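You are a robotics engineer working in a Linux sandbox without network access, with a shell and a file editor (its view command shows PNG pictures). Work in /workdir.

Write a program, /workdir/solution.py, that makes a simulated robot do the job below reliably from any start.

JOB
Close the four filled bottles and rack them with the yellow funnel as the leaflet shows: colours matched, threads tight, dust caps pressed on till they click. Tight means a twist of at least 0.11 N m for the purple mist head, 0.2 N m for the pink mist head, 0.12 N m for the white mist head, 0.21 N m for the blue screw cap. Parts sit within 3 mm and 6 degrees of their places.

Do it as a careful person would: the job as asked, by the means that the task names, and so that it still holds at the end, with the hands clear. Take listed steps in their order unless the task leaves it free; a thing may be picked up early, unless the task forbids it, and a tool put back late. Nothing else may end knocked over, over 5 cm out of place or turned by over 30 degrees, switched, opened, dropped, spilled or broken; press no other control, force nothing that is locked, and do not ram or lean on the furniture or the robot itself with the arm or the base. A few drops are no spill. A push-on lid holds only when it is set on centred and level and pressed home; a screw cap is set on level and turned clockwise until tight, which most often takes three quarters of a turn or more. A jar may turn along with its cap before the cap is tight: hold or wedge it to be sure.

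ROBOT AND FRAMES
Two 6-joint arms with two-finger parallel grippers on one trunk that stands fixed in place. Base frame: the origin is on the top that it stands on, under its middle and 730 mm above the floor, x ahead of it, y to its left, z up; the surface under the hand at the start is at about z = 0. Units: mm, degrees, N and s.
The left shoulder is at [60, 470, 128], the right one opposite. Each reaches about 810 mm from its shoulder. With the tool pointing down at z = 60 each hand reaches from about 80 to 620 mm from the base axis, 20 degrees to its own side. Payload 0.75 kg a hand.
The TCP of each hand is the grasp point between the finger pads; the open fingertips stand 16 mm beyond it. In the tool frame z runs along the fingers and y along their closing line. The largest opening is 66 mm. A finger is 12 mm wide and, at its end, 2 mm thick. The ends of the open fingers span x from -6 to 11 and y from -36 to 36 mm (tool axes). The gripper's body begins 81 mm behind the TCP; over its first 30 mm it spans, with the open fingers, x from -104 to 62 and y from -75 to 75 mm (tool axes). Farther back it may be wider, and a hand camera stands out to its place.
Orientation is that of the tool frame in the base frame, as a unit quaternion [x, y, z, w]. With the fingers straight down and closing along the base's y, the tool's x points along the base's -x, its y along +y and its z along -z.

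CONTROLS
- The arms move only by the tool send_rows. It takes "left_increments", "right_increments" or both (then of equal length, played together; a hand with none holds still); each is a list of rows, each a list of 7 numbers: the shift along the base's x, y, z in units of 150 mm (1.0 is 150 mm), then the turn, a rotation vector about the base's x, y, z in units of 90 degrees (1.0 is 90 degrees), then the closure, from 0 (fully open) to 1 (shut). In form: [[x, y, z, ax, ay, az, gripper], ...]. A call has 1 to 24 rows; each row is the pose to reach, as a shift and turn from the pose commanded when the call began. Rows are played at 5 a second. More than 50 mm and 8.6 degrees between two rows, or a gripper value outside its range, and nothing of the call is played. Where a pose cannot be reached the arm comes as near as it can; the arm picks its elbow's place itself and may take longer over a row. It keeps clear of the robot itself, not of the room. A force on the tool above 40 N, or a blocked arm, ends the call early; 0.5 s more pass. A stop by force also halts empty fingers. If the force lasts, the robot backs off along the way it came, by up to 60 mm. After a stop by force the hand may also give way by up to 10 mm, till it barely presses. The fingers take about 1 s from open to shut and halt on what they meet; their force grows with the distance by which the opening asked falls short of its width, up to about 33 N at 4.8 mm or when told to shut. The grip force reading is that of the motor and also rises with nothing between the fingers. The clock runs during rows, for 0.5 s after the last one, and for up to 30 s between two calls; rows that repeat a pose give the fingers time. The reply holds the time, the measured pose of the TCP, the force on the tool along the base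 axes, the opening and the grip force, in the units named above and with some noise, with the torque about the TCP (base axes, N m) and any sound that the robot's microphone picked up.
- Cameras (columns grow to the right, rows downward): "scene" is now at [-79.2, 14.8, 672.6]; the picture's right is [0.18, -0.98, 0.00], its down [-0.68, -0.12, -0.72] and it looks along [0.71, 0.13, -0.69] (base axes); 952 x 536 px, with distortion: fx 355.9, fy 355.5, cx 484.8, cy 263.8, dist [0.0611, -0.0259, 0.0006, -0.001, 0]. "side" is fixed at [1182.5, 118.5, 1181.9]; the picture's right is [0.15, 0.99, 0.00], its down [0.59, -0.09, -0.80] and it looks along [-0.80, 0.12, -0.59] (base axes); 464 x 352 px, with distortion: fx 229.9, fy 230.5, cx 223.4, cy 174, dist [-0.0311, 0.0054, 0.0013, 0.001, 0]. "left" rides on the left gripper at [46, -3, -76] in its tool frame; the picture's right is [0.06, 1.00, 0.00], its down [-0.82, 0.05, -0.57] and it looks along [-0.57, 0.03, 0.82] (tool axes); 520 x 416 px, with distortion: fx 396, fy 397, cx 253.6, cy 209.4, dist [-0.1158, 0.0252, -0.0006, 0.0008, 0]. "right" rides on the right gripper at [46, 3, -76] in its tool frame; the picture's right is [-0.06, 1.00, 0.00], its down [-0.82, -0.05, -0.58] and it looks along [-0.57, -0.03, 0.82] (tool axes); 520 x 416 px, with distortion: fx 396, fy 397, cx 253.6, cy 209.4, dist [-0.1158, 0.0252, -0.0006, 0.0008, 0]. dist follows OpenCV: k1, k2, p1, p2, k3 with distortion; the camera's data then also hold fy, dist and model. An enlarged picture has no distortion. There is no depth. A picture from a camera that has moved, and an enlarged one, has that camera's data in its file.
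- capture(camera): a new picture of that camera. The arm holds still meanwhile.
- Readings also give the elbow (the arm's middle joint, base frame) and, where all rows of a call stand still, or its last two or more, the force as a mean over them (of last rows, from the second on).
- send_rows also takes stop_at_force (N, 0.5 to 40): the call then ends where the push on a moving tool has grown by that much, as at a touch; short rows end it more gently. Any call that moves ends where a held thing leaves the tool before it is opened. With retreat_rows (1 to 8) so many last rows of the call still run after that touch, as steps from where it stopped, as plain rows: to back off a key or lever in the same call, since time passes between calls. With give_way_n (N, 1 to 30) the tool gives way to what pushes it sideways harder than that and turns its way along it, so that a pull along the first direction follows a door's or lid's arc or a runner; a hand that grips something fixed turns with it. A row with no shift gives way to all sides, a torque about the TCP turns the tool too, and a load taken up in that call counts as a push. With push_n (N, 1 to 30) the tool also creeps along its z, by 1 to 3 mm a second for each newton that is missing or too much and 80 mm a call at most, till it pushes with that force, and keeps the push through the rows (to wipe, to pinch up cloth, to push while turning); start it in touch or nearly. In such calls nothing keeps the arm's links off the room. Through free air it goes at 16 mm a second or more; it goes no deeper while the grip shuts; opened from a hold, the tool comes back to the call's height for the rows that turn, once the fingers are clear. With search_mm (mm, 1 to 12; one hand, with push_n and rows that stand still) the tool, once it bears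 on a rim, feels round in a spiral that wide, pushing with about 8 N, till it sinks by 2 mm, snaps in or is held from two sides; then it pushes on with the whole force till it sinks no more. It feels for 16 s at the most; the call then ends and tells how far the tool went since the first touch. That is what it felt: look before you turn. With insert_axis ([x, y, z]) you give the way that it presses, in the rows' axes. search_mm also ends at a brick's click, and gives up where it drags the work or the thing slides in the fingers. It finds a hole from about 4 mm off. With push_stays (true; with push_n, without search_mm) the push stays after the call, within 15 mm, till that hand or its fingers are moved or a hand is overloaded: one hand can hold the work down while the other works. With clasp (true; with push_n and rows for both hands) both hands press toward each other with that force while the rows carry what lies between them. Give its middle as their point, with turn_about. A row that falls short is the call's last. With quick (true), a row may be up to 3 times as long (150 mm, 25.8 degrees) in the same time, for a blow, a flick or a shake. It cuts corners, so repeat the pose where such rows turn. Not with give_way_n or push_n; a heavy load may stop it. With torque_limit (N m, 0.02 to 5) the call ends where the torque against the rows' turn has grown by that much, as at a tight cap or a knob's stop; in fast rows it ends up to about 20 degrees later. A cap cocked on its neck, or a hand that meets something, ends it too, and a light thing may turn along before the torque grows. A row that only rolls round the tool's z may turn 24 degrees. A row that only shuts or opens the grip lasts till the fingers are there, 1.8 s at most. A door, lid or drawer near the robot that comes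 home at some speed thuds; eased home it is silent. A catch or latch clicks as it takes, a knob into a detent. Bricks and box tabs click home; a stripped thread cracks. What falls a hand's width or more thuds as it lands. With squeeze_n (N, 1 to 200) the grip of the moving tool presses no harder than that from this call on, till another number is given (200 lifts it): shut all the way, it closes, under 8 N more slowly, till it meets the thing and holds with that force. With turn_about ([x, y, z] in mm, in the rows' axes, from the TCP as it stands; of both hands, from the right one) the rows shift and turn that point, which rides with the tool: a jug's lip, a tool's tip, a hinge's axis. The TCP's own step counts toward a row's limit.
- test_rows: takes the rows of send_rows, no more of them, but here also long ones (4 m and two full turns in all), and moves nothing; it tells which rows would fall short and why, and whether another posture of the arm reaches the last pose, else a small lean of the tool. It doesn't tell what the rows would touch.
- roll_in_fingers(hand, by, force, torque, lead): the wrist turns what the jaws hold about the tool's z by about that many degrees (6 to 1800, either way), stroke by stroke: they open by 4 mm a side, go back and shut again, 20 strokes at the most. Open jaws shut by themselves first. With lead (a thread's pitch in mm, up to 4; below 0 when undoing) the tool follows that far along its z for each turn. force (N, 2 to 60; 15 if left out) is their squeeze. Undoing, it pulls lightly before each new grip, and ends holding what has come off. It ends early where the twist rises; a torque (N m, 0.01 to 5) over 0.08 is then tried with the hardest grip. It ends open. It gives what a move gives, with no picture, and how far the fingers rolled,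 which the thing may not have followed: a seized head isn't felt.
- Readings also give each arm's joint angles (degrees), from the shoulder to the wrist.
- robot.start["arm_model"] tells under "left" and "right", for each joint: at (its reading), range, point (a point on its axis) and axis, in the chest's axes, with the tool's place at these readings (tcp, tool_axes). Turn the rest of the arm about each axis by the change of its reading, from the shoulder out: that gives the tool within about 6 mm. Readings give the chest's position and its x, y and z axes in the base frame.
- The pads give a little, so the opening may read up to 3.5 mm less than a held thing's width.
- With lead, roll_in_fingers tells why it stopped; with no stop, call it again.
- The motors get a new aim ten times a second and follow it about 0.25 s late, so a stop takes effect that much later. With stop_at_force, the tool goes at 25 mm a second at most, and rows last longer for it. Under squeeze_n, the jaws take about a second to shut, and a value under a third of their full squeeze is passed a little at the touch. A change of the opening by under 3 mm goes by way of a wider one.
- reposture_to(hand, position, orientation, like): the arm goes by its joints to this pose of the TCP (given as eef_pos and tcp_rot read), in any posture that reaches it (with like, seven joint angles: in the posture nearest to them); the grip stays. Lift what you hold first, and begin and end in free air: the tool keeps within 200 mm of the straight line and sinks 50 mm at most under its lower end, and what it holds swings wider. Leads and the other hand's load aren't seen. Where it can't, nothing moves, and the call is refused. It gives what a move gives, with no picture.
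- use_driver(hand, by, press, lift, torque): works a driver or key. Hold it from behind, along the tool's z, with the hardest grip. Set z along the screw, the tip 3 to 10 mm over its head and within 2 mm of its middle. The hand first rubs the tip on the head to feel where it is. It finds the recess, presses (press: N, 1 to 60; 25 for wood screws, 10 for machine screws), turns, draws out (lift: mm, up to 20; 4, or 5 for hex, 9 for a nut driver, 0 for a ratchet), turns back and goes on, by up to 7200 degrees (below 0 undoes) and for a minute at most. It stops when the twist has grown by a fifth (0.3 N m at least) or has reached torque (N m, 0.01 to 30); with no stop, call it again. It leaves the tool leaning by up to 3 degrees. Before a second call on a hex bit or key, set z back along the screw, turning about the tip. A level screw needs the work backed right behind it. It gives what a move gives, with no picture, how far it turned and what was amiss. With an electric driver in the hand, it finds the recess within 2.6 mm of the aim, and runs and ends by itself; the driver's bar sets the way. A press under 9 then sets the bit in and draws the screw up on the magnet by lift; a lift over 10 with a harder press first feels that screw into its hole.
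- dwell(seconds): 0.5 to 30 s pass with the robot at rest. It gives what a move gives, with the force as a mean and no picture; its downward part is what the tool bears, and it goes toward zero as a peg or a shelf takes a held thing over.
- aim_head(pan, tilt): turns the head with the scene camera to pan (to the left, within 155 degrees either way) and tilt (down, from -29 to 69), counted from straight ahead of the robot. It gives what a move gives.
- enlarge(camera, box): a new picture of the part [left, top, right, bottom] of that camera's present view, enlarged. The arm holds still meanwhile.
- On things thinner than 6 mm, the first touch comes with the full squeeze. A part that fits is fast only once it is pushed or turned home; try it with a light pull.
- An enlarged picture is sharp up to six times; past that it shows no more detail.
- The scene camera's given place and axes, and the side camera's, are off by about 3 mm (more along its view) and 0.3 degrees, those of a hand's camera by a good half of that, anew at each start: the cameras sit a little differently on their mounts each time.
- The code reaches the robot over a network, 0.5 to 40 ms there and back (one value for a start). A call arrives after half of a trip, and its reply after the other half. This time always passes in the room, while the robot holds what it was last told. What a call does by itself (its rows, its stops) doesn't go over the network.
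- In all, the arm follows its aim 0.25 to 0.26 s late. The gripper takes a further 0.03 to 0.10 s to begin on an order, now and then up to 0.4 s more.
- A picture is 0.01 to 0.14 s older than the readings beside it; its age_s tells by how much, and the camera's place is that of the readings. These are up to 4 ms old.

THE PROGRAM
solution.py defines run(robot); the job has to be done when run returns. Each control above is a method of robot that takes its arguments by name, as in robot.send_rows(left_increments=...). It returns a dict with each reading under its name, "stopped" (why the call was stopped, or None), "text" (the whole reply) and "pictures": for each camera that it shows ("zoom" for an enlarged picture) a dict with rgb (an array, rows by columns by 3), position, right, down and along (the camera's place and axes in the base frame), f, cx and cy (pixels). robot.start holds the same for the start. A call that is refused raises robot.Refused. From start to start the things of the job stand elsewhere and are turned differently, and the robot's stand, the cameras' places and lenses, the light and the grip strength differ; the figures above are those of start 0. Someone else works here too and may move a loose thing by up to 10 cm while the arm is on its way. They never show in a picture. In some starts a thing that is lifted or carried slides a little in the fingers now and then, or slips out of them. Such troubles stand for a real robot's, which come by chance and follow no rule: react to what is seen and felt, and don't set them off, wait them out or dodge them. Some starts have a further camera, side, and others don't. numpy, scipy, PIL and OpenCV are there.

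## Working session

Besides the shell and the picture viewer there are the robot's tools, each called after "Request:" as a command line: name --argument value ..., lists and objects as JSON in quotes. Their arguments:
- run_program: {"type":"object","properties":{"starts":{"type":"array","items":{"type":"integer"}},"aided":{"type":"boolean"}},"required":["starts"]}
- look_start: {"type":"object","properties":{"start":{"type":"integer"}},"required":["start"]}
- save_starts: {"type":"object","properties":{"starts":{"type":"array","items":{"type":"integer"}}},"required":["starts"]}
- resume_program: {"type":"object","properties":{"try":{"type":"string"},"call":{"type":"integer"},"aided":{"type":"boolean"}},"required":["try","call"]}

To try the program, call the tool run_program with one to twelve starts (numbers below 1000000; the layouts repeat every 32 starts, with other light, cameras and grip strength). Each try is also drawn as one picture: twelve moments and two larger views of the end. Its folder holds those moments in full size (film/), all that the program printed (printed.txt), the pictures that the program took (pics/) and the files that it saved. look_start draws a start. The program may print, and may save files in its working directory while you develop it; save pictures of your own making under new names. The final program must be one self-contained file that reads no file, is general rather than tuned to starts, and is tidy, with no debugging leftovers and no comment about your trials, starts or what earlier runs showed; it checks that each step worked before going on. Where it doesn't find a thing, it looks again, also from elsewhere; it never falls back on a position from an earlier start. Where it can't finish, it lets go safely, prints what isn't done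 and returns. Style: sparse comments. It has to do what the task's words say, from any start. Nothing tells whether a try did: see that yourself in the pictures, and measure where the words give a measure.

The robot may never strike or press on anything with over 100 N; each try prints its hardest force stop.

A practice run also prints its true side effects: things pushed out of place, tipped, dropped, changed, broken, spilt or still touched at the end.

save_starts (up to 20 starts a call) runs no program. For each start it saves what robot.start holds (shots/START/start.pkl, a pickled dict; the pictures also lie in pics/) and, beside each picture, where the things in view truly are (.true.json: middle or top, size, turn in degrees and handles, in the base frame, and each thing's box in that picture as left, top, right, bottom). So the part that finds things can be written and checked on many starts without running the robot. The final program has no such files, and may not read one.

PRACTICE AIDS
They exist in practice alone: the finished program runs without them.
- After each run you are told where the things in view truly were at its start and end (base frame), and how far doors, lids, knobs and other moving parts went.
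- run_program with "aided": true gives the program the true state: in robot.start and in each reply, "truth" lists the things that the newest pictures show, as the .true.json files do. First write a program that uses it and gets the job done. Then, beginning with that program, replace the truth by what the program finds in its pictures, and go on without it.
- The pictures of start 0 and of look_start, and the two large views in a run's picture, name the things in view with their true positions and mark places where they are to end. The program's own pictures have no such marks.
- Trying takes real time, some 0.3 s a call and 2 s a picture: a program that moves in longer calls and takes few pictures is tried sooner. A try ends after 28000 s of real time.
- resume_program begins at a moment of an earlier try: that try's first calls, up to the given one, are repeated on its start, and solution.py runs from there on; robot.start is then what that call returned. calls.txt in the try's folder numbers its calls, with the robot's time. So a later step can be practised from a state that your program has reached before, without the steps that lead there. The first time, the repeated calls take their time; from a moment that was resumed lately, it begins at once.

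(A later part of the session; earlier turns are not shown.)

Request:
run_program --starts '[135,137,155,95,129,136,138,76,111,151]' --aided true

```text
start 135: the program ran to its end; ended at 763 s after 494 calls; force stops 0; side effects: none; picture: runs/027_start135/film.png
truly, at the start (base frame, mm): yellow funnel middle [468.0, -342.0, 30.0], turned 32.0 degrees; purple-banded bottle middle [260.0, -184.0, 45.0], turned 16.0 degrees; pink-banded bottle middle [342.0, -201.0, 54.0], turned -66.0 degrees; white-banded bottle middle [469.0, -16.0, 47.0], turned 132.0 degrees; refill bottle middle [334.0, -104.0, 78.0], turned -2.0 degrees; purple mist head middle [405.0, -195.0, 74.0], turned -90.0 degrees; purple dust cap middle [525.0, -199.0, 11.0], turned 95.0 degrees; pink mist head middle [405.0, -250.0, 74.0], turned -90.0 degrees; white mist head middle [405.0, -140.0, 74.0], turned -90.0 degrees; white dust cap middle [311.0, -322.0, 19.0], turned -60.0 degrees; blue screw cap middle [247.0, 73.0, 8.0], turned -131.0 degrees; white spray button middle [212.0, -455.0, 109.0], slid to -0.0 (shut 0.0, open 5.0); bottle rack middle [210.0, -140.0, 16.0], turned -90.0 degrees; pink spray button middle [282.0, -482.0, 107.0], slid to -0.0 (shut 0.0, open 5.0); purple spray button middle [339.0, -473.0, 107.0], slid to -0.0 (shut 0.0, open 5.0); white spray head middle [212.0, -455.0, 77.0], turned 70.0 degrees
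truly, at the end (base frame, mm): yellow funnel middle [217.0, -279.0, 40.0], turned 123.0 degrees; purple-banded bottle middle [215.0, -90.0, 54.0], turned -22.0 degrees; pink-banded bottle middle [216.0, -152.0, 54.0], turned -68.0 degrees; white-banded bottle middle [217.0, -218.0, 55.0], turned -159.0 degrees; refill bottle middle [214.0, -15.0, 78.0], turned 25.0 degrees; purple mist head middle [215.0, -90.0, 69.0], turned 121.0 degrees; purple dust cap middle [215.0, -90.0, 114.0], turned 145.0 degrees; pink mist head middle [216.0, -152.0, 69.0], turned 114.0 degrees; pink dust cap middle [216.0, -152.0, 114.0], turned 116.0 degrees; white mist head middle [217.0, -218.0, 71.0], turned 96.0 degrees; white dust cap middle [217.0, -218.0, 116.0], turned -30.0 degrees; blue screw cap middle [214.0, -15.0, 143.0], turned 163.0 degrees; pink spray button middle [282.0, -482.0, 107.0], slid to -0.0 (shut 0.0, open 5.0); purple spray button middle [339.0, -473.0, 107.0], slid to -0.0 (shut 0.0, open 5.0); flip lid of the solution bottle middle [444.0, -489.0, 163.0], turned to -0.0 degrees (shut 0.0, open 150.0); white spray button middle [212.0, -455.0, 109.0], slid to -0.0 (shut 0.0, open 5.0)
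truly, parts that move: white spray button slides from 0 (shut) to 5 (open) mm: -0 at the start, -0 to -0 on the way, -0 at the end; pink spray button slides from 0 (shut) to 5 (open) mm: -0 at the start, -0 to -0 on the way, -0 at the end; purple spray button slides from 0 (shut) to 5 (open) mm: -0 at the start, -0 to -0 on the way, -0 at the end; green spray button slides from 0 (shut) to 5 (open) mm: -0 at the start, -0 to -0 on the way, -0 at the end; blue spray button slides from 0 (shut) to 5 (open) mm: -0 at the start, -0 to -0 on the way, -0 at the end; flip lid of the solution bottle turns from 0 (shut) to 150 (open) degrees: -0 at the start, -0 to -0 on the way, -0 at the end; dip tube of the purple head turns from -32 (shut) to 32 (open) degrees: -0.1 at the start, -0.1 to -0.1 on the way, -0.1 at the end; dip tube of the white head turns from -32 (shut) to 32 (open) degrees: -0.1 at the start, -0.1 to -0.1 on the way, -0.1 at the end

start 137: the program ran to its end; ended at 716 s after 460 calls; force stops 0; side effects: none; picture: runs/027_start137/film.png
truly, at the start (base frame, mm): yellow funnel middle [430.0, -402.0, 30.0], turned 9.0 degrees; purple-banded bottle middle [337.0, 2.0, 54.0], turned -13.0 degrees; pink-banded bottle middle [260.0, -1.0, 46.0], turned -91.0 degrees; white-banded bottle middle [252.0, 169.0, 47.0], turned -166.0 degrees; refill bottle middle [401.0, 32.0, 78.0], turned -90.0 degrees; purple mist head middle [405.0, -195.0, 74.0], turned -90.0 degrees; purple dust cap middle [493.0, -91.0, 11.0], turned 143.0 degrees; pink mist head middle [405.0, -250.0, 74.0], turned -90.0 degrees; pink dust cap middle [239.0, -392.0, 11.0], turned 103.0 degrees; white mist head middle [405.0, -140.0, 74.0], turned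 -90.0 degrees; white dust cap middle [360.0, -91.0, 19.0], turned 80.0 degrees; blue screw cap middle [487.0, 31.0, 8.0], turned 106.0 degrees; purple spray button middle [339.0, -473.0, 107.0], slid to -0.0 (shut 0.0, open 5.0); flip lid of the solution bottle middle [444.0, -488.0, 163.0], turned to -0.0 degrees (shut 0.0, open 150.0); bottle rack middle [210.0, -140.0, 16.0], turned -90.0 degrees; white spray button middle [213.0, -455.0, 109.0], slid to -0.0 (shut 0.0, open 5.0)
truly, at the end (base frame, mm): yellow funnel middle [212.0, -280.0, 40.0], turned -32.0 degrees; purple-banded bottle middle [212.0, -91.0, 54.0], turned -45.0 degrees; pink-banded bottle middle [212.0, -153.0, 54.0], turned 16.0 degrees; white-banded bottle middle [212.0, -218.0, 55.0], turned 161.0 degrees; refill bottle middle [212.0, -16.0, 78.0], turned -142.0 degrees; purple mist head middle [212.0, -91.0, 69.0], turned 127.0 degrees; purple dust cap middle [212.0, -91.0, 114.0], turned 162.0 degrees; pink mist head middle [212.0, -153.0, 69.0], turned 127.0 degrees; pink dust cap middle [212.0, -153.0, 114.0], turned 143.0 degrees; white mist head middle [212.0, -218.0, 71.0], turned 86.0 degrees; white dust cap middle [212.0, -218.0, 116.0], turned 94.0 degrees; blue screw cap middle [212.0, -16.0, 143.0], turned -27.0 degrees; pink spray button middle [282.0, -481.0, 107.0], slid to -0.0 (shut 0.0, open 5.0); purple spray button middle [339.0, -473.0, 107.0], slid to -0.0 (shut 0.0, open 5.0); flip lid of the solution bottle middle [444.0, -488.0, 163.0], turned to -0.0 degrees (shut 0.0, open 150.0); white spray button middle [213.0, -455.0, 109.0], slid to -0.0 (shut 0.0, open 5.0)
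truly, parts that move: purple spray button slides from 0 (shut) to 5 (open) mm: -0 at the start, -0 to -0 on the way, -0 at the end; flip lid of the solution bottle turns from 0 (shut) to 150 (open) degrees: -0 at the start, -0 to -0 on the way, -0 at the end; white spray button slides from 0 (shut) to 5 (open) mm: -0 at the start, -0 to -0 on the way, -0 at the end; blue spray button slides from 0 (shut) to 5 (open) mm: -0 at the start, -0 to -0 on the way, -0 at the end; pink spray button slides from 0 (shut) to 5 (open) mm: -0 at the start, -0 to -0 on the way, -0 at the end; green spray button slides from 0 (shut) to 5 (open) mm: -0 at the start, -0 to -0 on the way, -0 at the end; dip tube of the white head turns from -32 (shut) to 32 (open) degrees: -0.1 at the start, -0.1 to -0.1 on the way, -0.1 at the end; dip tube of the pink head turns from -32 (shut) to 32 (open) degrees: -0.1 at the start, -0.1 to -0.1 on the way, -0.1 at the end

start 155: the program ran to its end; ended at 729 s after 449 calls; force stops 0; side effects: none; picture: runs/027_start155/film.png
truly, at the start (base frame, mm): yellow funnel middle [454.0, -351.0, 30.0], turned -50.0 degrees; purple-banded bottle middle [260.0, -156.0, 44.0], turned 78.0 degrees; pink-banded bottle middle [298.0, -260.0, 54.0], turned -99.0 degrees; white-banded bottle middle [302.0, 45.0, 55.0], turned -111.0 degrees; refill bottle middle [373.0, 58.0, 78.0], turned 9.0 degrees; purple mist head middle [405.0, -195.0, 74.0], turned -90.0 degrees; pink mist head middle [405.0, -250.0, 74.0], turned -90.0 degrees; white mist head middle [405.0, -140.0, 74.0], turned -90.0 degrees; white dust cap middle [260.0, 143.0, 11.0], turned -46.0 degrees; blue screw cap middle [316.0, -355.0, 16.0], turned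 176.0 degrees; flip lid of the solution bottle middle [444.0, -489.0, 163.0], turned to -0.0 degrees (shut 0.0, open 150.0); teal cap middle [444.0, -489.0, 153.0], turned 160.0 degrees; green spray button middle [330.0, 370.0, 109.0], slid to -0.0 (shut 0.0, open 5.0); purple spray button middle [339.0, -473.0, 107.0], slid to -0.0 (shut 0.0, open 5.0); green spray head middle [330.0, 370.0, 77.0], turned -120.0 degrees; purple spray head middle [339.0, -473.0, 75.0], turned -30.0 degrees
truly, at the end (base frame, mm): yellow funnel middle [215.0, -280.0, 40.0], turned 50.0 degrees; purple-banded bottle middle [215.0, -90.0, 54.0], turned 28.0 degrees; pink-banded bottle middle [215.0, -153.0, 54.0], turned -86.0 degrees; white-banded bottle middle [214.0, -218.0, 55.0], turned 143.0 degrees; refill bottle middle [216.0, -16.0, 78.0], turned -10.0 degrees; purple mist head middle [215.0, -90.0, 69.0], turned 122.0 degrees; purple dust cap middle [215.0, -90.0, 114.0], turned -101.0 degrees; pink mist head middle [215.0, -153.0, 69.0], turned 123.0 degrees; pink dust cap middle [215.0, -153.0, 114.0], turned -119.0 degrees; white mist head middle [214.0, -218.0, 71.0], turned 99.0 degrees; white dust cap middle [214.0, -218.0, 116.0], turned -107.0 degrees; blue screw cap middle [216.0, -16.0, 143.0], turned 146.0 degrees; pink spray button middle [282.0, -482.0, 107.0], slid to -0.0 (shut 0.0, open 5.0); purple spray button middle [339.0, -473.0, 107.0], slid to -0.0 (shut 0.0, open 5.0); white spray button middle [212.0, -455.0, 109.0], slid to -0.0 (shut 0.0, open 5.0); flip lid of the solution bottle middle [444.0, -489.0, 163.0], turned to -0.0 degrees (shut 0.0, open 150.0)
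truly, parts that move: flip lid of the solution bottle turns from 0 (shut) to 150 (open) degrees: -0 at the start, -0 to -0 on the way, -0 at the end; green spray button slides from 0 (shut) to 5 (open) mm: -0 at the start, -0 to -0 on the way, -0 at the end; purple spray button slides from 0 (shut) to 5 (open) mm: -0 at the start, -0 to -0 on the way, -0 at the end; pink spray button slides from 0 (shut) to 5 (open) mm: -0 at the start, -0 to -0 on the way, -0 at the end; white spray button slides from 0 (shut) to 5 (open) mm: -0 at the start, -0 to -0 on the way, -0 at the end; blue spray button slides from 0 (shut) to 5 (open) mm: -0 at the start, -0 to -0 on the way, -0 at the end; dip tube of the white head turns from -32 (shut) to 32 (open) degrees: -0.1 at the start, -0.1 to -0.1 on the way, -0.1 at the end; dip tube of the purple head turns from -32 (shut) to 32 (open) degrees: -0.1 at the start, -0.1 to -0.1 on the way, -0.1 at the end

start 95: the program ran to its end; ended at 764 s after 504 calls; force stops 0; side effects: none; picture: runs/027_start95/film.png
truly, at the start (base frame, mm): yellow funnel middle [469.0, -152.0, 30.0], turned -3.0 degrees; purple-banded bottle middle [490.0, -339.0, 46.0], turned 173.0 degrees; pink-banded bottle middle [190.0, 147.0, 46.0], turned -30.0 degrees; white-banded bottle middle [262.0, -3.0, 48.0], turned -78.0 degrees; refill bottle middle [411.0, -53.0, 78.0], turned -80.0 degrees; purple mist head middle [405.0, -195.0, 74.0], turned -90.0 degrees; pink mist head middle [405.0, -250.0, 74.0], turned -90.0 degrees; pink dust cap middle [426.0, -408.0, 11.0], turned -130.0 degrees; white mist head middle [405.0, -140.0, 74.0], turned -90.0 degrees; white dust cap middle [388.0, -373.0, 10.0], turned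 179.0 degrees; blue screw cap middle [507.0, -4.0, 8.0], turned -16.0 degrees; flip lid of the solution bottle middle [444.0, -488.0, 163.0], turned to -0.0 degrees (shut 0.0, open 150.0); teal cap middle [444.0, -489.0, 153.0], turned 160.0 degrees; purple spray button middle [339.0, -473.0, 107.0], slid to -0.0 (shut 0.0, open 5.0); green spray button middle [330.0, 370.0, 109.0], slid to -0.0 (shut 0.0, open 5.0); purple spray head middle [339.0, -473.0, 75.0], turned -30.0 degrees
truly, at the end (base frame, mm): yellow funnel middle [215.0, -280.0, 40.0], turned -83.0 degrees; purple-banded bottle middle [215.0, -90.0, 54.0], turned -139.0 degrees; pink-banded bottle middle [215.0, -152.0, 54.0], turned 15.0 degrees; white-banded bottle middle [215.0, -218.0, 55.0], turned -139.0 degrees; refill bottle middle [216.0, -16.0, 78.0], turned -69.0 degrees; purple mist head middle [215.0, -90.0, 69.0], turned 124.0 degrees; purple dust cap middle [215.0, -90.0, 114.0], turned 51.0 degrees; pink mist head middle [215.0, -152.0, 69.0], turned 123.0 degrees; pink dust cap middle [215.0, -152.0, 114.0], turned -80.0 degrees; white mist head middle [215.0, -218.0, 71.0], turned 97.0 degrees; white dust cap middle [215.0, -218.0, 116.0], turned -115.0 degrees; blue screw cap middle [216.0, -16.0, 143.0], turned -67.0 degrees; pink spray button middle [282.0, -481.0, 107.0], slid to -0.0 (shut 0.0, open 5.0); purple spray button middle [339.0, -473.0, 107.0], slid to -0.0 (shut 0.0, open 5.0); flip lid of the solution bottle middle [444.0, -488.0, 163.0], turned to -0.0 degrees (shut 0.0, open 150.0); white spray button middle [213.0, -455.0, 109.0], slid to -0.0 (shut 0.0, open 5.0)
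truly, parts that move: flip lid of the solution bottle turns from 0 (shut) to 150 (open) degrees: -0 at the start, -0 to -0 on the way, -0 at the end; purple spray button slides from 0 (shut) to 5 (open) mm: -0 at the start, -0 to -0 on the way, -0 at the end; green spray button slides from 0 (shut) to 5 (open) mm: -0 at the start, -0 to -0 on the way, -0 at the end; pink spray button slides from 0 (shut) to 5 (open) mm: -0 at the start, -0 to -0 on the way, -0 at the end; white spray button slides from 0 (shut) to 5 (open) mm: -0 at the start, -0 to -0 on the way, -0 at the end; blue spray button slides from 0 (shut) to 5 (open) mm: -0 at the start, -0 to -0 on the way, -0 at the end; dip tube of the purple head turns from -32 (shut) to 32 (open) degrees: -0.1 at the start, -0.1 to -0.1 on the way, -0.1 at the end; dip tube of the white head turns from -32 (shut) to 32 (open) degrees: -0.1 at the start, -0.1 to -0.1 on the way, -0.1 at the end

start 129: the program ran to its end; ended at 356 s after 226 calls; force stops 0; side effects: none; picture: runs/027_start129/film.png
truly, at the start (base frame, mm): yellow funnel middle [457.0, -219.0, 30.0], turned 88.0 degrees; purple-banded bottle middle [391.0, 21.0, 54.0], turned 167.0 degrees; pink-banded bottle middle [161.0, 68.0, 46.0], turned 48.0 degrees; white-banded bottle middle [225.0, 180.0, 47.0], turned -30.0 degrees; refill bottle middle [475.0, -109.0, 70.0], turned 78.0 degrees; purple mist head middle [405.0, -195.0, 74.0], turned -90.0 degrees; pink mist head middle [405.0, -250.0, 74.0], turned -90.0 degrees; pink dust cap middle [348.0, -172.0, 19.0], turned 91.0 degrees; white mist head middle [405.0, -140.0, 74.0], turned -90.0 degrees; blue screw cap middle [351.0, -116.0, 16.0], turned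 91.0 degrees; folded duster middle [449.0, 185.0, 11.0]; purple spray button middle [339.0, -473.0, 107.0], slid to -0.0 (shut 0.0, open 5.0); flip lid of the solution bottle middle [444.0, -489.0, 163.0], turned to -0.0 degrees (shut 0.0, open 150.0); white spray button middle [212.0, -455.0, 109.0], slid to -0.0 (shut 0.0, open 5.0); pink spray button middle [282.0, -482.0, 107.0], slid to -0.0 (shut 0.0, open 5.0); teal cap middle [444.0, -489.0, 153.0], turned 160.0 degrees
truly, at the end (base frame, mm): yellow funnel middle [212.0, -268.0, 47.0], turned 114.0 degrees; purple-banded bottle middle [214.0, -91.0, 54.0], turned -162.0 degrees; pink-banded bottle middle [214.0, -151.0, 54.0], turned 39.0 degrees; white-banded bottle middle [213.0, -218.0, 55.0], turned 31.0 degrees; refill bottle middle [215.0, -14.0, 78.0], turned 138.0 degrees; purple mist head middle [405.0, -195.0, 74.0], turned -90.0 degrees; purple dust cap middle [320.0, -140.0, 19.0], turned 16.0 degrees; pink mist head middle [405.0, -250.0, 74.0], turned -90.0 degrees; pink dust cap middle [348.0, -172.0, 19.0], turned 91.0 degrees; white mist head middle [405.0, -140.0, 74.0], turned -90.0 degrees; white dust cap middle [308.0, 1.0, 19.0], turned 22.0 degrees; blue screw cap middle [355.0, -115.0, 16.0], turned 89.0 degrees; white spray button middle [212.0, -455.0, 109.0], slid to -0.0 (shut 0.0, open 5.0); white spray head middle [212.0, -455.0, 77.0], turned 70.0 degrees; bottle rack middle [210.0, -140.0, 16.0], turned -90.0 degrees; pink spray button middle [282.0, -482.0, 107.0], slid to -0.0 (shut 0.0, open 5.0)
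truly, parts that move: purple spray button slides from 0 (shut) to 5 (open) mm: -0 at the start, -0 to -0 on the way, -0 at the end; flip lid of the solution bottle turns from 0 (shut) to 150 (open) degrees: -0 at the start, -0 to -0 on the way, -0 at the end; white spray button slides from 0 (shut) to 5 (open) mm: -0 at the start, -0 to -0 on the way, -0 at the end; pink spray button slides from 0 (shut) to 5 (open) mm: -0 at the start, -0 to -0 on the way, -0 at the end; green spray button slides from 0 (shut) to 5 (open) mm: -0 at the start, -0 to -0 on the way, -0 at the end; blue spray button slides from 0 (shut) to 5 (open) mm: -0 at the start, -0 to -0 on the way, -0 at the end; dip tube of the green head turns from -32 (shut) to 32 (open) degrees: -0.1 at the start, -0.1 to -0.1 on the way, -0.1 at the end; dip tube of the white head turns from -32 (shut) to 32 (open) degrees: -0.1 at the start, -0.1 to -0.1 on the way, -0.1 at the end
the yellow funnel is not where it should be
no hand can take the yellow funnel
no hand can take the yellow funnel
no hand can take the yellow funnel
no hand can take the yellow funnel
no hand can take the yellow funnel

start 136: the program ran to its end; ended at 794 s after 518 calls; force stops 0; side effects: none; picture: runs/027_start136/film.png
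truly, at the start (base frame, mm): yellow funnel middle [465.0, -171.0, 30.0], turned 121.0 degrees; purple-banded bottle middle [434.0, -18.0, 54.0], turned 149.0 degrees; pink-banded bottle middle [480.0, -280.0, 46.0], turned -145.0 degrees; white-banded bottle middle [248.0, 79.0, 47.0], turned 74.0 degrees; refill bottle middle [194.0, 157.0, 70.0], turned 20.0 degrees; purple mist head middle [405.0, -195.0, 74.0], turned -90.0 degrees; pink mist head middle [405.0, -250.0, 74.0], turned -90.0 degrees; white mist head middle [405.0, -140.0, 74.0], turned -90.0 degrees; blue screw cap middle [465.0, -366.0, 8.0], turned -14.0 degrees; flip lid of the solution bottle middle [444.0, -489.0, 163.0], turned to -0.0 degrees (shut 0.0, open 150.0); teal cap middle [444.0, -489.0, 153.0], turned 160.0 degrees; green spray button middle [330.0, 370.0, 109.0], slid to -0.0 (shut 0.0, open 5.0); purple spray button middle [339.0, -473.0, 107.0], slid to -0.0 (shut 0.0, open 5.0); green spray head middle [330.0, 370.0, 77.0], turned -120.0 degrees; purple spray head middle [339.0, -473.0, 75.0], turned -30.0 degrees; pink spray button middle [282.0, -482.0, 107.0], slid to -0.0 (shut 0.0, open 5.0)
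truly, at the end (base frame, mm): yellow funnel middle [215.0, -281.0, 40.0], turned 41.0 degrees; purple-banded bottle middle [216.0, -91.0, 54.0], turned 168.0 degrees; pink-banded bottle middle [215.0, -153.0, 54.0], turned -113.0 degrees; white-banded bottle middle [214.0, -219.0, 55.0], turned 99.0 degrees; refill bottle middle [216.0, -15.0, 78.0], turned -27.0 degrees; purple mist head middle [216.0, -91.0, 69.0], turned 124.0 degrees; purple dust cap middle [216.0, -91.0, 114.0], turned 85.0 degrees; pink mist head middle [215.0, -153.0, 69.0], turned 116.0 degrees; pink dust cap middle [215.0, -153.0, 114.0], turned 101.0 degrees; white mist head middle [214.0, -219.0, 71.0], turned 98.0 degrees; white dust cap middle [214.0, -219.0, 116.0], turned 165.0 degrees; blue screw cap middle [216.0, -15.0, 143.0], turned 32.0 degrees; pink spray button middle [282.0, -482.0, 107.0], slid to -0.0 (shut 0.0, open 5.0); flip lid of the solution bottle middle [444.0, -489.0, 163.0], turned to -0.0 degrees (shut 0.0, open 150.0); purple spray button middle [339.0, -473.0, 107.0], slid to -0.0 (shut 0.0, open 5.0); teal cap middle [444.0, -489.0, 153.0], turned 160.0 degrees
truly, parts that move: flip lid of the solution bottle turns from 0 (shut) to 150 (open) degrees: -0 at the start, -0 to -0 on the way, -0 at the end; green spray button slides from 0 (shut) to 5 (open) mm: -0 at the start, -0 to -0 on the way, -0 at the end; purple spray button slides from 0 (shut) to 5 (open) mm: -0 at the start, -0 to -0 on the way, -0 at the end; pink spray button slides from 0 (shut) to 5 (open) mm: -0 at the start, -0 to -0 on the way, -0 at the end; white spray button slides from 0 (shut) to 5 (open) mm: -0 at the start, -0 to -0 on the way, -0 at the end; dip tube of the white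 head turns from -32 (shut) to 32 (open) degrees: -0.1 at the start, -0.1 to -0.1 on the way, -0.1 at the end; dip tube of the purple head turns from -32 (shut) to 32 (open) degrees: -0.1 at the start, -0.1 to -0.1 on the way, -0.1 at the end; blue spray button slides from 0 (shut) to 5 (open) mm: -0 at the start, -0 to -0 on the way, -0 at the end
the blue screw cap is not where it should be

start 138: the program ran to its end; ended at 817 s after 528 calls; force stops 0; side effects: none; picture: runs/027_start138/film.png
truly, at the start (base frame, mm): yellow funnel middle [471.0, -113.0, 30.0], turned -57.0 degrees; purple-banded bottle middle [500.0, 10.0, 46.0], turned 128.0 degrees; pink-banded bottle middle [298.0, -60.0, 54.0], turned 68.0 degrees; white-banded bottle middle [494.0, -228.0, 47.0], turned -122.0 degrees; refill bottle middle [167.0, 113.0, 70.0], turned -19.0 degrees; purple mist head middle [405.0, -195.0, 74.0], turned -90.0 degrees; purple dust cap middle [372.0, -307.0, 19.0], turned -27.0 degrees; pink mist head middle [405.0, -250.0, 74.0], turned -90.0 degrees; pink dust cap middle [322.0, -214.0, 19.0], turned -46.0 degrees; white mist head middle [405.0, -140.0, 74.0], turned -90.0 degrees; white dust cap middle [267.0, -151.0, 10.0], turned -88.0 degrees; blue screw cap middle [361.0, -355.0, 16.0], turned -140.0 degrees; purple spray button middle [339.0, -473.0, 107.0], slid to -0.0 (shut 0.0, open 5.0); flip lid of the solution bottle middle [444.0, -489.0, 163.0], turned to -0.0 degrees (shut 0.0, open 150.0); teal cap middle [444.0, -489.0, 153.0], turned 160.0 degrees; pink spray button middle [282.0, -482.0, 107.0], slid to -0.0 (shut 0.0, open 5.0)
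truly, at the end (base frame, mm): yellow funnel middle [215.0, -280.0, 40.0], turned -137.0 degrees; purple-banded bottle middle [214.0, -90.0, 54.0], turned 89.0 degrees; pink-banded bottle middle [214.0, -152.0, 54.0], turned 53.0 degrees; white-banded bottle middle [214.0, -219.0, 55.0], turned -110.0 degrees; refill bottle middle [214.0, -16.0, 78.0], turned -65.0 degrees; purple mist head middle [214.0, -90.0, 69.0], turned 127.0 degrees; purple dust cap middle [214.0, -90.0, 114.0], turned 3.0 degrees; pink mist head middle [214.0, -152.0, 69.0], turned 112.0 degrees; pink dust cap middle [214.0, -152.0, 114.0], turned -27.0 degrees; white mist head middle [214.0, -219.0, 71.0], turned 103.0 degrees; white dust cap middle [214.0, -219.0, 116.0], turned 176.0 degrees; blue screw cap middle [214.0, -16.0, 143.0], turned 128.0 degrees; pink spray button middle [282.0, -482.0, 107.0], slid to -0.0 (shut 0.0, open 5.0); purple spray button middle [339.0, -473.0, 107.0], slid to -0.0 (shut 0.0, open 5.0); flip lid of the solution bottle middle [444.0, -489.0, 163.0], turned to -0.0 degrees (shut 0.0, open 150.0); white spray button middle [212.0, -455.0, 109.0], slid to -0.0 (shut 0.0, open 5.0)
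truly, parts that move: purple spray button slides from 0 (shut) to 5 (open) mm: -0 at the start, -0 to -0 on the way, -0 at the end; flip lid of the solution bottle turns from 0 (shut) to 150 (open) degrees: -0 at the start, -0 to -0 on the way, -0 at the end; pink spray button slides from 0 (shut) to 5 (open) mm: -0 at the start, -0 to -0 on the way, -0 at the end; white spray button slides from 0 (shut) to 5 (open) mm: -0 at the start, -0 to -0 on the way, -0 at the end; green spray button slides from 0 (shut) to 5 (open) mm: -0 at the start, -0 to -0 on the way, -0 at the end; blue spray button slides from 0 (shut) to 5 (open) mm: -0 at the start, -0 to -0 on the way, -0 at the end; dip tube of the purple head turns from -32 (shut) to 32 (open) degrees: -0.1 at the start, -0.1 to -0.1 on the way, -0.1 at the end; dip tube of the white head turns from -32 (shut) to 32 (open) degrees: -0.1 at the start, -0.1 to -0.1 on the way, -0.1 at the end

start 76: the program ran to its end; ended at 506 s after 295 calls; force stops 0; side effects: none; picture: runs/027_start76/film.png
truly, at the start (base frame, mm): yellow funnel middle [461.0, -262.0, 30.0], turned -42.0 degrees; purple-banded bottle middle [509.0, 128.0, 46.0], turned 134.0 degrees; pink-banded bottle middle [508.0, 55.0, 46.0], turned 131.0 degrees; white-banded bottle middle [261.0, 180.0, 47.0], turned 107.0 degrees; refill bottle middle [403.0, -5.0, 78.0], turned 58.0 degrees; purple mist head middle [405.0, -145.0, 74.0], turned -90.0 degrees; purple dust cap middle [333.0, -337.0, 10.0], turned 180.0 degrees; pink mist head middle [405.0, -200.0, 74.0], turned -90.0 degrees; pink dust cap middle [498.0, -119.0, 11.0], turned 85.0 degrees; white mist head middle [405.0, -90.0, 74.0], turned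 -90.0 degrees; white dust cap middle [524.0, -17.0, 11.0], turned 49.0 degrees; blue screw cap middle [331.0, -109.0, 16.0], turned -16.0 degrees; purple spray button middle [339.0, -423.0, 107.0], slid to -0.0 (shut 0.0, open 5.0); flip lid of the solution bottle middle [444.0, -439.0, 163.0], turned to -0.0 degrees (shut 0.0, open 150.0); teal cap middle [444.0, -439.0, 153.0], turned 160.0 degrees; pink spray button middle [282.0, -432.0, 107.0], slid to -0.0 (shut 0.0, open 5.0)
truly, at the end (base frame, mm): yellow funnel middle [290.0, -338.0, 34.0], turned -13.0 degrees; purple-banded bottle middle [214.0, -41.0, 54.0], turned 94.0 degrees; pink-banded bottle middle [214.0, -102.0, 54.0], turned 86.0 degrees; white-banded bottle middle [214.0, -169.0, 55.0], turned 3.0 degrees; refill bottle middle [213.0, 35.0, 78.0], turned 38.0 degrees; purple mist head middle [405.0, -145.0, 74.0], turned -90.0 degrees; purple dust cap middle [320.0, -190.0, 19.0], turned 46.0 degrees; pink mist head middle [405.0, -200.0, 74.0], turned -90.0 degrees; pink dust cap middle [498.0, -119.0, 11.0], turned 85.0 degrees; white mist head middle [405.0, -90.0, 74.0], turned -90.0 degrees; white dust cap middle [524.0, -17.0, 11.0], turned 49.0 degrees; blue screw cap middle [331.0, -109.0, 16.0], turned -16.0 degrees; purple spray button middle [339.0, -423.0, 107.0], slid to -0.0 (shut 0.0, open 5.0); pink spray button middle [282.0, -432.0, 107.0], slid to -0.0 (shut 0.0, open 5.0); purple spray head middle [339.0, -423.0, 75.0], turned -30.0 degrees; white spray button middle [212.0, -405.0, 109.0], slid to -0.0 (shut 0.0, open 5.0)
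truly, parts that move: purple spray button slides from 0 (shut) to 5 (open) mm: -0 at the start, -0 to -0 on the way, -0 at the end; flip lid of the solution bottle turns from 0 (shut) to 150 (open) degrees: -0 at the start, -0 to -0 on the way, -0 at the end; pink spray button slides from 0 (shut) to 5 (open) mm: -0 at the start, -0 to -0 on the way, -0 at the end; green spray button slides from 0 (shut) to 5 (open) mm: -0 at the start, -0 to -0 on the way, -0 at the end; blue spray button slides from 0 (shut) to 5 (open) mm: -0 at the start, -0 to -0 on the way, -0 at the end; white spray button slides from 0 (shut) to 5 (open) mm: -0 at the start, -0 to -0 on the way, -0 at the end; dip tube of the purple head turns from -32 (shut) to 32 (open) degrees: -0.1 at the start, -0.1 to -0.1 on the way, -0.1 at the end; dip tube of the pink head turns from -32 (shut) to 32 (open) degrees: -0.1 at the start, -0.1 to -0.1 on the way, -0.1 at the end
the purple dust cap is not where it should be
the white-banded bottle slid in the fingers
the yellow funnel is not where it should be
the yellow funnel is not where it should be
no hand can take the yellow funnel
no hand can take the yellow funnel
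no hand can take the yellow funnel
no hand can take the yellow funnel

start 111: the program ran to its end; ended at 900 s after 597 calls; force stops 0; side effects: none; picture: runs/027_start111/film.png
truly, at the start (base frame, mm): yellow funnel middle [488.0, -45.0, 30.0], turned 24.0 degrees; purple-banded bottle middle [471.0, -213.0, 46.0], turned -56.0 degrees; pink-banded bottle middle [436.0, -299.0, 54.0], turned 113.0 degrees; white-banded bottle middle [293.0, -184.0, 55.0], turned 144.0 degrees; refill bottle middle [389.0, -5.0, 78.0], turned -7.0 degrees; purple mist head middle [405.0, -195.0, 74.0], turned -90.0 degrees; purple dust cap middle [379.0, -358.0, 19.0], turned -179.0 degrees; pink mist head middle [405.0, -250.0, 74.0], turned -90.0 degrees; white mist head middle [405.0, -140.0, 74.0], turned -90.0 degrees; white dust cap middle [256.0, 120.0, 11.0], turned 128.0 degrees; blue screw cap middle [515.0, 29.0, 8.0], turned -58.0 degrees; white spray button middle [213.0, -455.0, 109.0], slid to -0.0 (shut 0.0, open 5.0); pink spray button middle [282.0, -481.0, 107.0], slid to -0.0 (shut 0.0, open 5.0); green spray button middle [330.0, 370.0, 109.0], slid to -0.0 (shut 0.0, open 5.0); purple spray button middle [339.0, -473.0, 107.0], slid to -0.0 (shut 0.0, open 5.0); white spray head middle [213.0, -455.0, 77.0], turned 70.0 degrees
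truly, at the end (base frame, mm): yellow funnel middle [217.0, -280.0, 40.0], turned 63.0 degrees; purple-banded bottle middle [217.0, -90.0, 54.0], turned -31.0 degrees; pink-banded bottle middle [216.0, -151.0, 54.0], turned 175.0 degrees; white-banded bottle middle [216.0, -218.0, 55.0], turned 116.0 degrees; refill bottle middle [217.0, -15.0, 78.0], turned 177.0 degrees; purple mist head middle [217.0, -90.0, 69.0], turned 122.0 degrees; purple dust cap middle [217.0, -90.0, 114.0], turned -111.0 degrees; pink mist head middle [216.0, -151.0, 69.0], turned 105.0 degrees; pink dust cap middle [216.0, -151.0, 114.0], turned -61.0 degrees; white mist head middle [216.0, -218.0, 71.0], turned 103.0 degrees; white dust cap middle [216.0, -218.0, 116.0], turned 148.0 degrees; blue screw cap middle [217.0, -15.0, 143.0], turned -24.0 degrees; pink spray button middle [282.0, -481.0, 107.0], slid to -0.0 (shut 0.0, open 5.0); flip lid of the solution bottle middle [444.0, -488.0, 163.0], turned to -0.0 degrees (shut 0.0, open 150.0); purple spray button middle [339.0, -473.0, 107.0], slid to -0.0 (shut 0.0, open 5.0); teal cap middle [444.0, -489.0, 153.0], turned 160.0 degrees
truly, parts that move: white spray button slides from 0 (shut) to 5 (open) mm: -0 at the start, -0 to -0 on the way, -0 at the end; pink spray button slides from 0 (shut) to 5 (open) mm: -0 at the start, -0 to -0 on the way, -0 at the end; green spray button slides from 0 (shut) to 5 (open) mm: -0 at the start, -0 to -0 on the way, -0 at the end; purple spray button slides from 0 (shut) to 5 (open) mm: -0 at the start, -0 to -0 on the way, -0 at the end; flip lid of the solution bottle turns from 0 (shut) to 150 (open) degrees: -0 at the start, -0 to -0 on the way, -0 at the end; blue spray button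 slides from 0 (shut) to 5 (open) mm: -0 at the start, -0 to -0 on the way, -0 at the end; dip tube of the white head turns from -32 (shut) to 32 (open) degrees: -0.1 at the start, -0.1 to -0.1 on the way, -0.1 at the end; dip tube of the purple head turns from -32 (shut) to 32 (open) degrees: -0.1 at the start, -0.1 to -0.1 on the way, -0.1 at the end

start 151: the program ran to its end; ended at 736 s after 489 calls; force stops 0; side effects: none; picture: runs/027_start151/film.png
truly, at the start (base frame, mm): yellow funnel middle [493.0, -260.0, 30.0], turned 163.0 degrees; purple-banded bottle middle [391.0, -390.0, 46.0], turned 149.0 degrees; pink-banded bottle middle [358.0, -120.0, 54.0], turned -146.0 degrees; white-banded bottle middle [463.0, -49.0, 47.0], turned 171.0 degrees; refill bottle middle [431.0, 38.0, 78.0], turned 11.0 degrees; purple mist head middle [405.0, -195.0, 74.0], turned -90.0 degrees; purple dust cap middle [275.0, -138.0, 11.0], turned -4.0 degrees; pink mist head middle [405.0, -250.0, 74.0], turned -90.0 degrees; pink dust cap middle [497.0, -376.0, 11.0], turned -114.0 degrees; white mist head middle [405.0, -140.0, 74.0], turned -90.0 degrees; white dust cap middle [520.0, -184.0, 11.0], turned -39.0 degrees; blue screw cap middle [448.0, -153.0, 13.0], turned -80.0 degrees; bottle rack middle [210.0, -140.0, 16.0], turned -90.0 degrees; sprayer board middle [365.0, -140.0, 47.0], turned -90.0 degrees; folded duster middle [449.0, 185.0, 11.0]; white spray button middle [212.0, -455.0, 109.0], slid to -0.0 (shut 0.0, open 5.0)
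truly, at the end (base frame, mm): yellow funnel middle [213.0, -280.0, 40.0], turned -137.0 degrees; purple-banded bottle middle [214.0, -90.0, 54.0], turned -159.0 degrees; pink-banded bottle middle [214.0, -152.0, 54.0], turned 141.0 degrees; white-banded bottle middle [214.0, -218.0, 55.0], turned -133.0 degrees; refill bottle middle [214.0, -16.0, 78.0], turned -15.0 degrees; purple mist head middle [214.0, -90.0, 69.0], turned 125.0 degrees; purple dust cap middle [214.0, -90.0, 114.0], turned -93.0 degrees; pink mist head middle [214.0, -152.0, 69.0], turned 111.0 degrees; pink dust cap middle [214.0, -152.0, 114.0], turned -64.0 degrees; white mist head middle [214.0, -218.0, 71.0], turned 99.0 degrees; white dust cap middle [214.0, -218.0, 116.0], turned -9.0 degrees; blue screw cap middle [214.0, -16.0, 143.0], turned -132.0 degrees; pink spray button middle [282.0, -482.0, 107.0], slid to -0.0 (shut 0.0, open 5.0); purple spray button middle [339.0, -473.0, 107.0], slid to -0.0 (shut 0.0, open 5.0); flip lid of the solution bottle middle [444.0, -489.0, 163.0], turned to -0.0 degrees (shut 0.0, open 150.0); white spray button middle [212.0, -455.0, 109.0], slid to -0.0 (shut 0.0, open 5.0)
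truly, parts that move: white spray button slides from 0 (shut) to 5 (open) mm: -0 at the start, -0 to -0 on the way, -0 at the end; green spray button slides from 0 (shut) to 5 (open) mm: -0 at the start, -0 to -0 on the way, -0 at the end; blue spray button slides from 0 (shut) to 5 (open) mm: -0 at the start, -0 to -0 on the way, -0 at the end; pink spray button slides from 0 (shut) to 5 (open) mm: -0 at the start, -0 to -0 on the way, -0 at the end; purple spray button slides from 0 (shut) to 5 (open) mm: -0 at the start, -0 to -0 on the way, -0 at the end; flip lid of the solution bottle turns from 0 (shut) to 150 (open) degrees: -0 at the start, -0 to -0 on the way, -0 at the end; dip tube of the purple head turns from -32 (shut) to 32 (open) degrees: -0.1 at the start, -0.1 to -0.1 on the way, -0.1 at the end; dip tube of the white head turns from -32 (shut) to 32 (open) degrees: -0.1 at the start, -0.1 to -0.1 on the way, -0.1 at the end
no clear way for the right hand
```

```bash
cd /workdir; for s in 129 76; do echo == $s; awk '/PICK yellow/{c++} c>=1{print}' runs/027_start$s/out.txt | head -50 | cut -c1-170; done; grep -c "HOOK.*OK" runs/027*/out.txt | tr '\n' ' '; grep -h "HOOK.*NO" runs/027*/out.txt | cut -c1-170; grep "RECOVER\|FINISHED\|EXC" runs/027*/out.txt | cut -c10-150
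```

```text
== 129
190|305 PICK yellow funnel [458 -221 -0] [0.0 0.0 1.0] right tilt 10 low 48.0 skew 0 cost 18 w802
195|312   fit v57 0.77*0.76 moved [-1.1 -0.8 -0.1] e[-0 -1 -0] t0/0
201|321   shut gap 49.9 F[4 3 0]
203|323   grip v58 0.70*0.71 gap 50.1 dmid [0.4 0.1 -0.4] daxis 1.1 e[-0 -0 0] t1/0
208|330   grip v60 0.71*0.71 gap 50.1 dmid [0.0 0.1 0.9] daxis 0.2 e[0 -1 0] t0/1
214|338   lower from [-0.7 0.7 26.8] to [3.0 3.5 18.7] F [2 2 14]
216|345   lower from [3.4 1.2 13.6] to [2.0 0.5 -0.4] F [2 1 2]
217|345   grip v61 0.44*0.29 gap 42.1 dmid [0.0 0.0 0.0] daxis 0.0 e[12 1 -21] t1/24
221|348   fit v63 0.14*0.30 moved [0.6 -2.7 0.0] e[2 -15 -7] t0/70
221|348 RECOVER the yellow funnel is not where it should be
222|351  find yellow funnel merit 0.36 v63
226|356  found yellow funnel 0.24 e[-0 -1 2] t70/70 v65
226|356 RECOVER no hand can take the yellow funnel
226|356 RECOVER no hand can take the yellow funnel
226|356 RECOVER no hand can take the yellow funnel
226|356 RECOVER no hand can take the yellow funnel
226|356 RECOVER no hand can take the yellow funnel
226|356 EXC Trouble('the yellow funnel could not be put in place') trace:2214 work:2073 persist:2054
== 76
251|437 PICK yellow funnel [462 -261 -0] [0.0 0.0 1.0] right tilt 10 low 48.0 skew 0 cost 17 w1006
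256|448   fit v76 0.77*0.73 moved [0.3 0.3 0.0] e[1 -0 -0] t0/0
262|457   shut gap 48.7 F[-4 -2 1]
264|459   grip v77 0.69*0.56 gap 48.5 dmid [0.7 0.3 -0.3] daxis 1.1 e[1 1 -0] t1/0
269|466   grip v79 0.71*0.85 gap 48.5 dmid [0.5 0.2 0.4] daxis 0.2 e[1 -1 -0] t0/1
275|474   lower from [-0.6 0.3 25.6] to [2.5 2.0 19.7] F [-3 -5 9]
277|480   lower from [1.8 1.3 15.0] to [4.8 2.1 6.9] F [1 -2 9]
278|480   grip v80 0.45*0.36 gap 44.3 dmid [0.0 0.0 0.0] daxis 0.0 e[8 -1 -15] t1/13
283|485   fit v82 0.02*0.32 moved [2.3 0.4 0.0] e[-73 108 6] t0/171
283|485 RECOVER the yellow funnel is not where it should be
284|488  find yellow funnel merit 0.50 v82
289|494  found yellow funnel 0.46 e[7 -4 -10] t81/171 v85
289|494 PICK yellow funnel [318 -362 19] [-0.7 0.7 0.2] right tilt -50 low 48.0 skew 0 cost 30 w1115
292|501   fit v87 0.34*0.28 moved [1.5 -7.4 0.4] e[8 -12 -10] t81/171
292|501 RECOVER the yellow funnel is not where it should be
293|504  find yellow funnel merit 0.46 v87
295|506  found yellow funnel 0.68 e[1 4 4] t180/171 v88
295|506 RECOVER no hand can take the yellow funnel
295|506 RECOVER no hand can take the yellow funnel
295|506 RECOVER no hand can take the yellow funnel
295|506 RECOVER no hand can take the yellow funnel
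295|506 EXC Trouble('the yellow funnel could not be put in place') trace:2214 work:2073 persist:2054
runs/027_start111/out.txt:4 runs/027_start129/out.txt:0 runs/027_start135/out.txt:4 runs/027_start136/out.txt:4 runs/027_start137/out.txt:4 runs/027_start138/out.txt:4 runs/027_start151/out.txt:4 runs/027_start155/out.txt:4 runs/027_start76/out.txt:0 runs/027_start95/out.txt:4 256|392   HOOK pin 1 NO 8 (6.0 0.4 0.3 F2 b1) (-0.3 0.5 0.1 F3 b1) (-5.5 -0.6 0.5 F2 b3) [6 -2 11] t5 y-61
262|402   HOOK pin -1 NO 4 (3.9 -0.4 0.2 F-0 b0) (0.8 0.4 0.1 F2 b1) (-4.4 2.6 0.9 F9 b5) [-4 5 12] t5 y-60
271|415   HOOK pin 1 NO 7 (4.1 -0.8 0.1 F-1 b0) (0.5 -0.8 -0.1 F2 b0) (-5.6 1.0 -1.3 F0 b4) [6 -5 10] t5 y-60
279|426   HOOK pin -1 NO 6 (4.3 -0.4 -0.0 F0 b1) (0.0 -0.8 -0.2 F-1 b1) (-4.4 0.1 0.7 F3 b5) [-5 3 12] t6 y-60
288|439   HOOK pin 1 NO 7 (4.1 -0.1 0.6 F-0 b1) (-0.7 -0.0 0.3 F2 b2) (-3.9 -0.6 0.7 F6 b4) [5 -0 12] t5 y-61
297|452   HOOK pin -1 NO 7 (4.2 -0.4 0.3 F-1 b1) (-0.5 0.5 0.4 F5 b2) (-2.8 0.4 0.5 F6 b4) [-3 1 12] t4 y-60
357|539   HOOK whi 1 NO 6 (5.4 -0.2 0.7 F3 b0) (-1.6 -0.6 1.0 F6 b4) (-3.0 -1.5 1.6 F8 b5) [5 -1 12] t6 y-81
363|548   HOOK whi -1 NO 4 (3.8 -0.4 0.1 F-1 b0) (-2.8 0.3 0.8 F2 b5) (-2.9 2.2 0.8 F9 b4) [-2 5 12] t5 y-80
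373|562   HOOK whi 1 NO 8 (4.2 -0.0 0.4 F6 b0) (-1.8 -0.3 1.3 F6 b4) (-2.1 -0.7 1.1 F9 b4) [3 -1 12] t5 y-80
380|572   HOOK whi -1 NO 5 (4.3 -0.2 0.2 F4 b0) (-2.3 0.1 1.1 F1 b4) (-3.5 0.9 1.1 F4 b4) [-3 5 13] t6 y-79
440|665   HOOK blu 1 NO 5 (3.9 -0.5 0.9 F-0 b0) (-4.0 -1.1 1.4 F1 b2) (-3.5 -0.1 0.9 F4 b2) [-2 4 14] t8 y-98
249|416   HOOK pur 1 NO 6 (5.3 0.7 0.5 F-1 b0) (0.3 0.9 0.5 F-1 b0) (-5.4 -0.9 -1.1 F-1 b4) [6 -1 12] t5 y-59
362|579   HOOK whi 1 NO 5 (4.4 0.5 0.0 F-0 b0) (-2.7 0.3 0.5 F4 b4) (-3.9 -1.5 0.8 F7 b5) [5 -1 13] t6 y-80
181|290   HOOK pur 1 NO 8 (4.5 0.2 -0.6 F0 b0) (0.2 0.6 -0.2 F1 b2) (-5.7 -0.6 -1.2 F-0 b4) [7 -2 11] t5 y-60
282|440   HOOK whi 1 NO 4 (4.2 -0.6 0.1 F0 b0) (-2.6 -0.5 0.6 F1 b4) (-3.7 -2.0 0.8 F8 b5) [6 -1 13] t5 y-81
288|449   HOOK whi -1 NO 4 (5.3 0.9 0.5 F2 b1) (-2.2 1.0 0.7 F3 b4) (-3.9 1.1 0.9 F5 b5) [-4 4 13] t5 y-81
278|475   HOOK whi 1 NO 4 (5.0 0.1 0.5 F1 b0) (-2.5 -0.3 0.9 F2 b4) (-3.1 -0.6 1.3 F7 b4) [4 -1 13] t6 y-80
328|511   HOOK whi 1 NO 4 (3.4 -0.8 0.4 F1 b0) (-2.1 -0.7 0.5 F1 b3) (-4.1 -1.1 0.5 F7 b4) [6 -1 13] t5 y-80
start111/out.txt:597|900 FINISHED w3010
start129/out.txt:221|348 RECOVER the yellow funnel is not where it should be
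start129/out.txt:226|356 RECOVER no hand can take the yellow funnel
start129/out.txt:226|356 RECOVER no hand can take the yellow funnel
start129/out.txt:226|356 RECOVER no hand can take the yellow funnel
start129/out.txt:226|356 RECOVER no hand can take the yellow funnel
start129/out.txt:226|356 RECOVER no hand can take the yellow funnel
start129/out.txt:226|356 EXC Trouble('the yellow funnel could not be put in place') trace:2214 work:2073 persist:2054
start135/out.txt:494|764 FINISHED w2088
start136/out.txt:373|583 RECOVER the blue screw cap is not where it should be
start136/out.txt:518|794 FINISHED w1878
start137/out.txt:460|716 FINISHED w1711
start138/out.txt:528|817 FINISHED w2011
start151/out.txt:390|604 RECOVER no clear way for the right hand
start151/out.txt:489|736 FINISHED w2600
start155/out.txt:449|729 FINISHED w1866
start76/out.txt:57|128 RECOVER the purple dust cap is not where it should be
start76/out.txt:188|344 RECOVER the white-banded bottle slid in the fingers
start76/out.txt:283|485 RECOVER the yellow funnel is not where it should be
start76/out.txt:292|501 RECOVER the yellow funnel is not where it should be
start76/out.txt:295|506 RECOVER no hand can take the yellow funnel
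start76/out.txt:295|506 RECOVER no hand can take the yellow funnel
start76/out.txt:295|506 RECOVER no hand can take the yellow funnel
start76/out.txt:295|506 RECOVER no hand can take the yellow funnel
start76/out.txt:295|506 EXC Trouble('the yellow funnel could not be put in place') trace:2214 work:2073 persist:2054
start95/out.txt:504|764 FINISHED w1838
```

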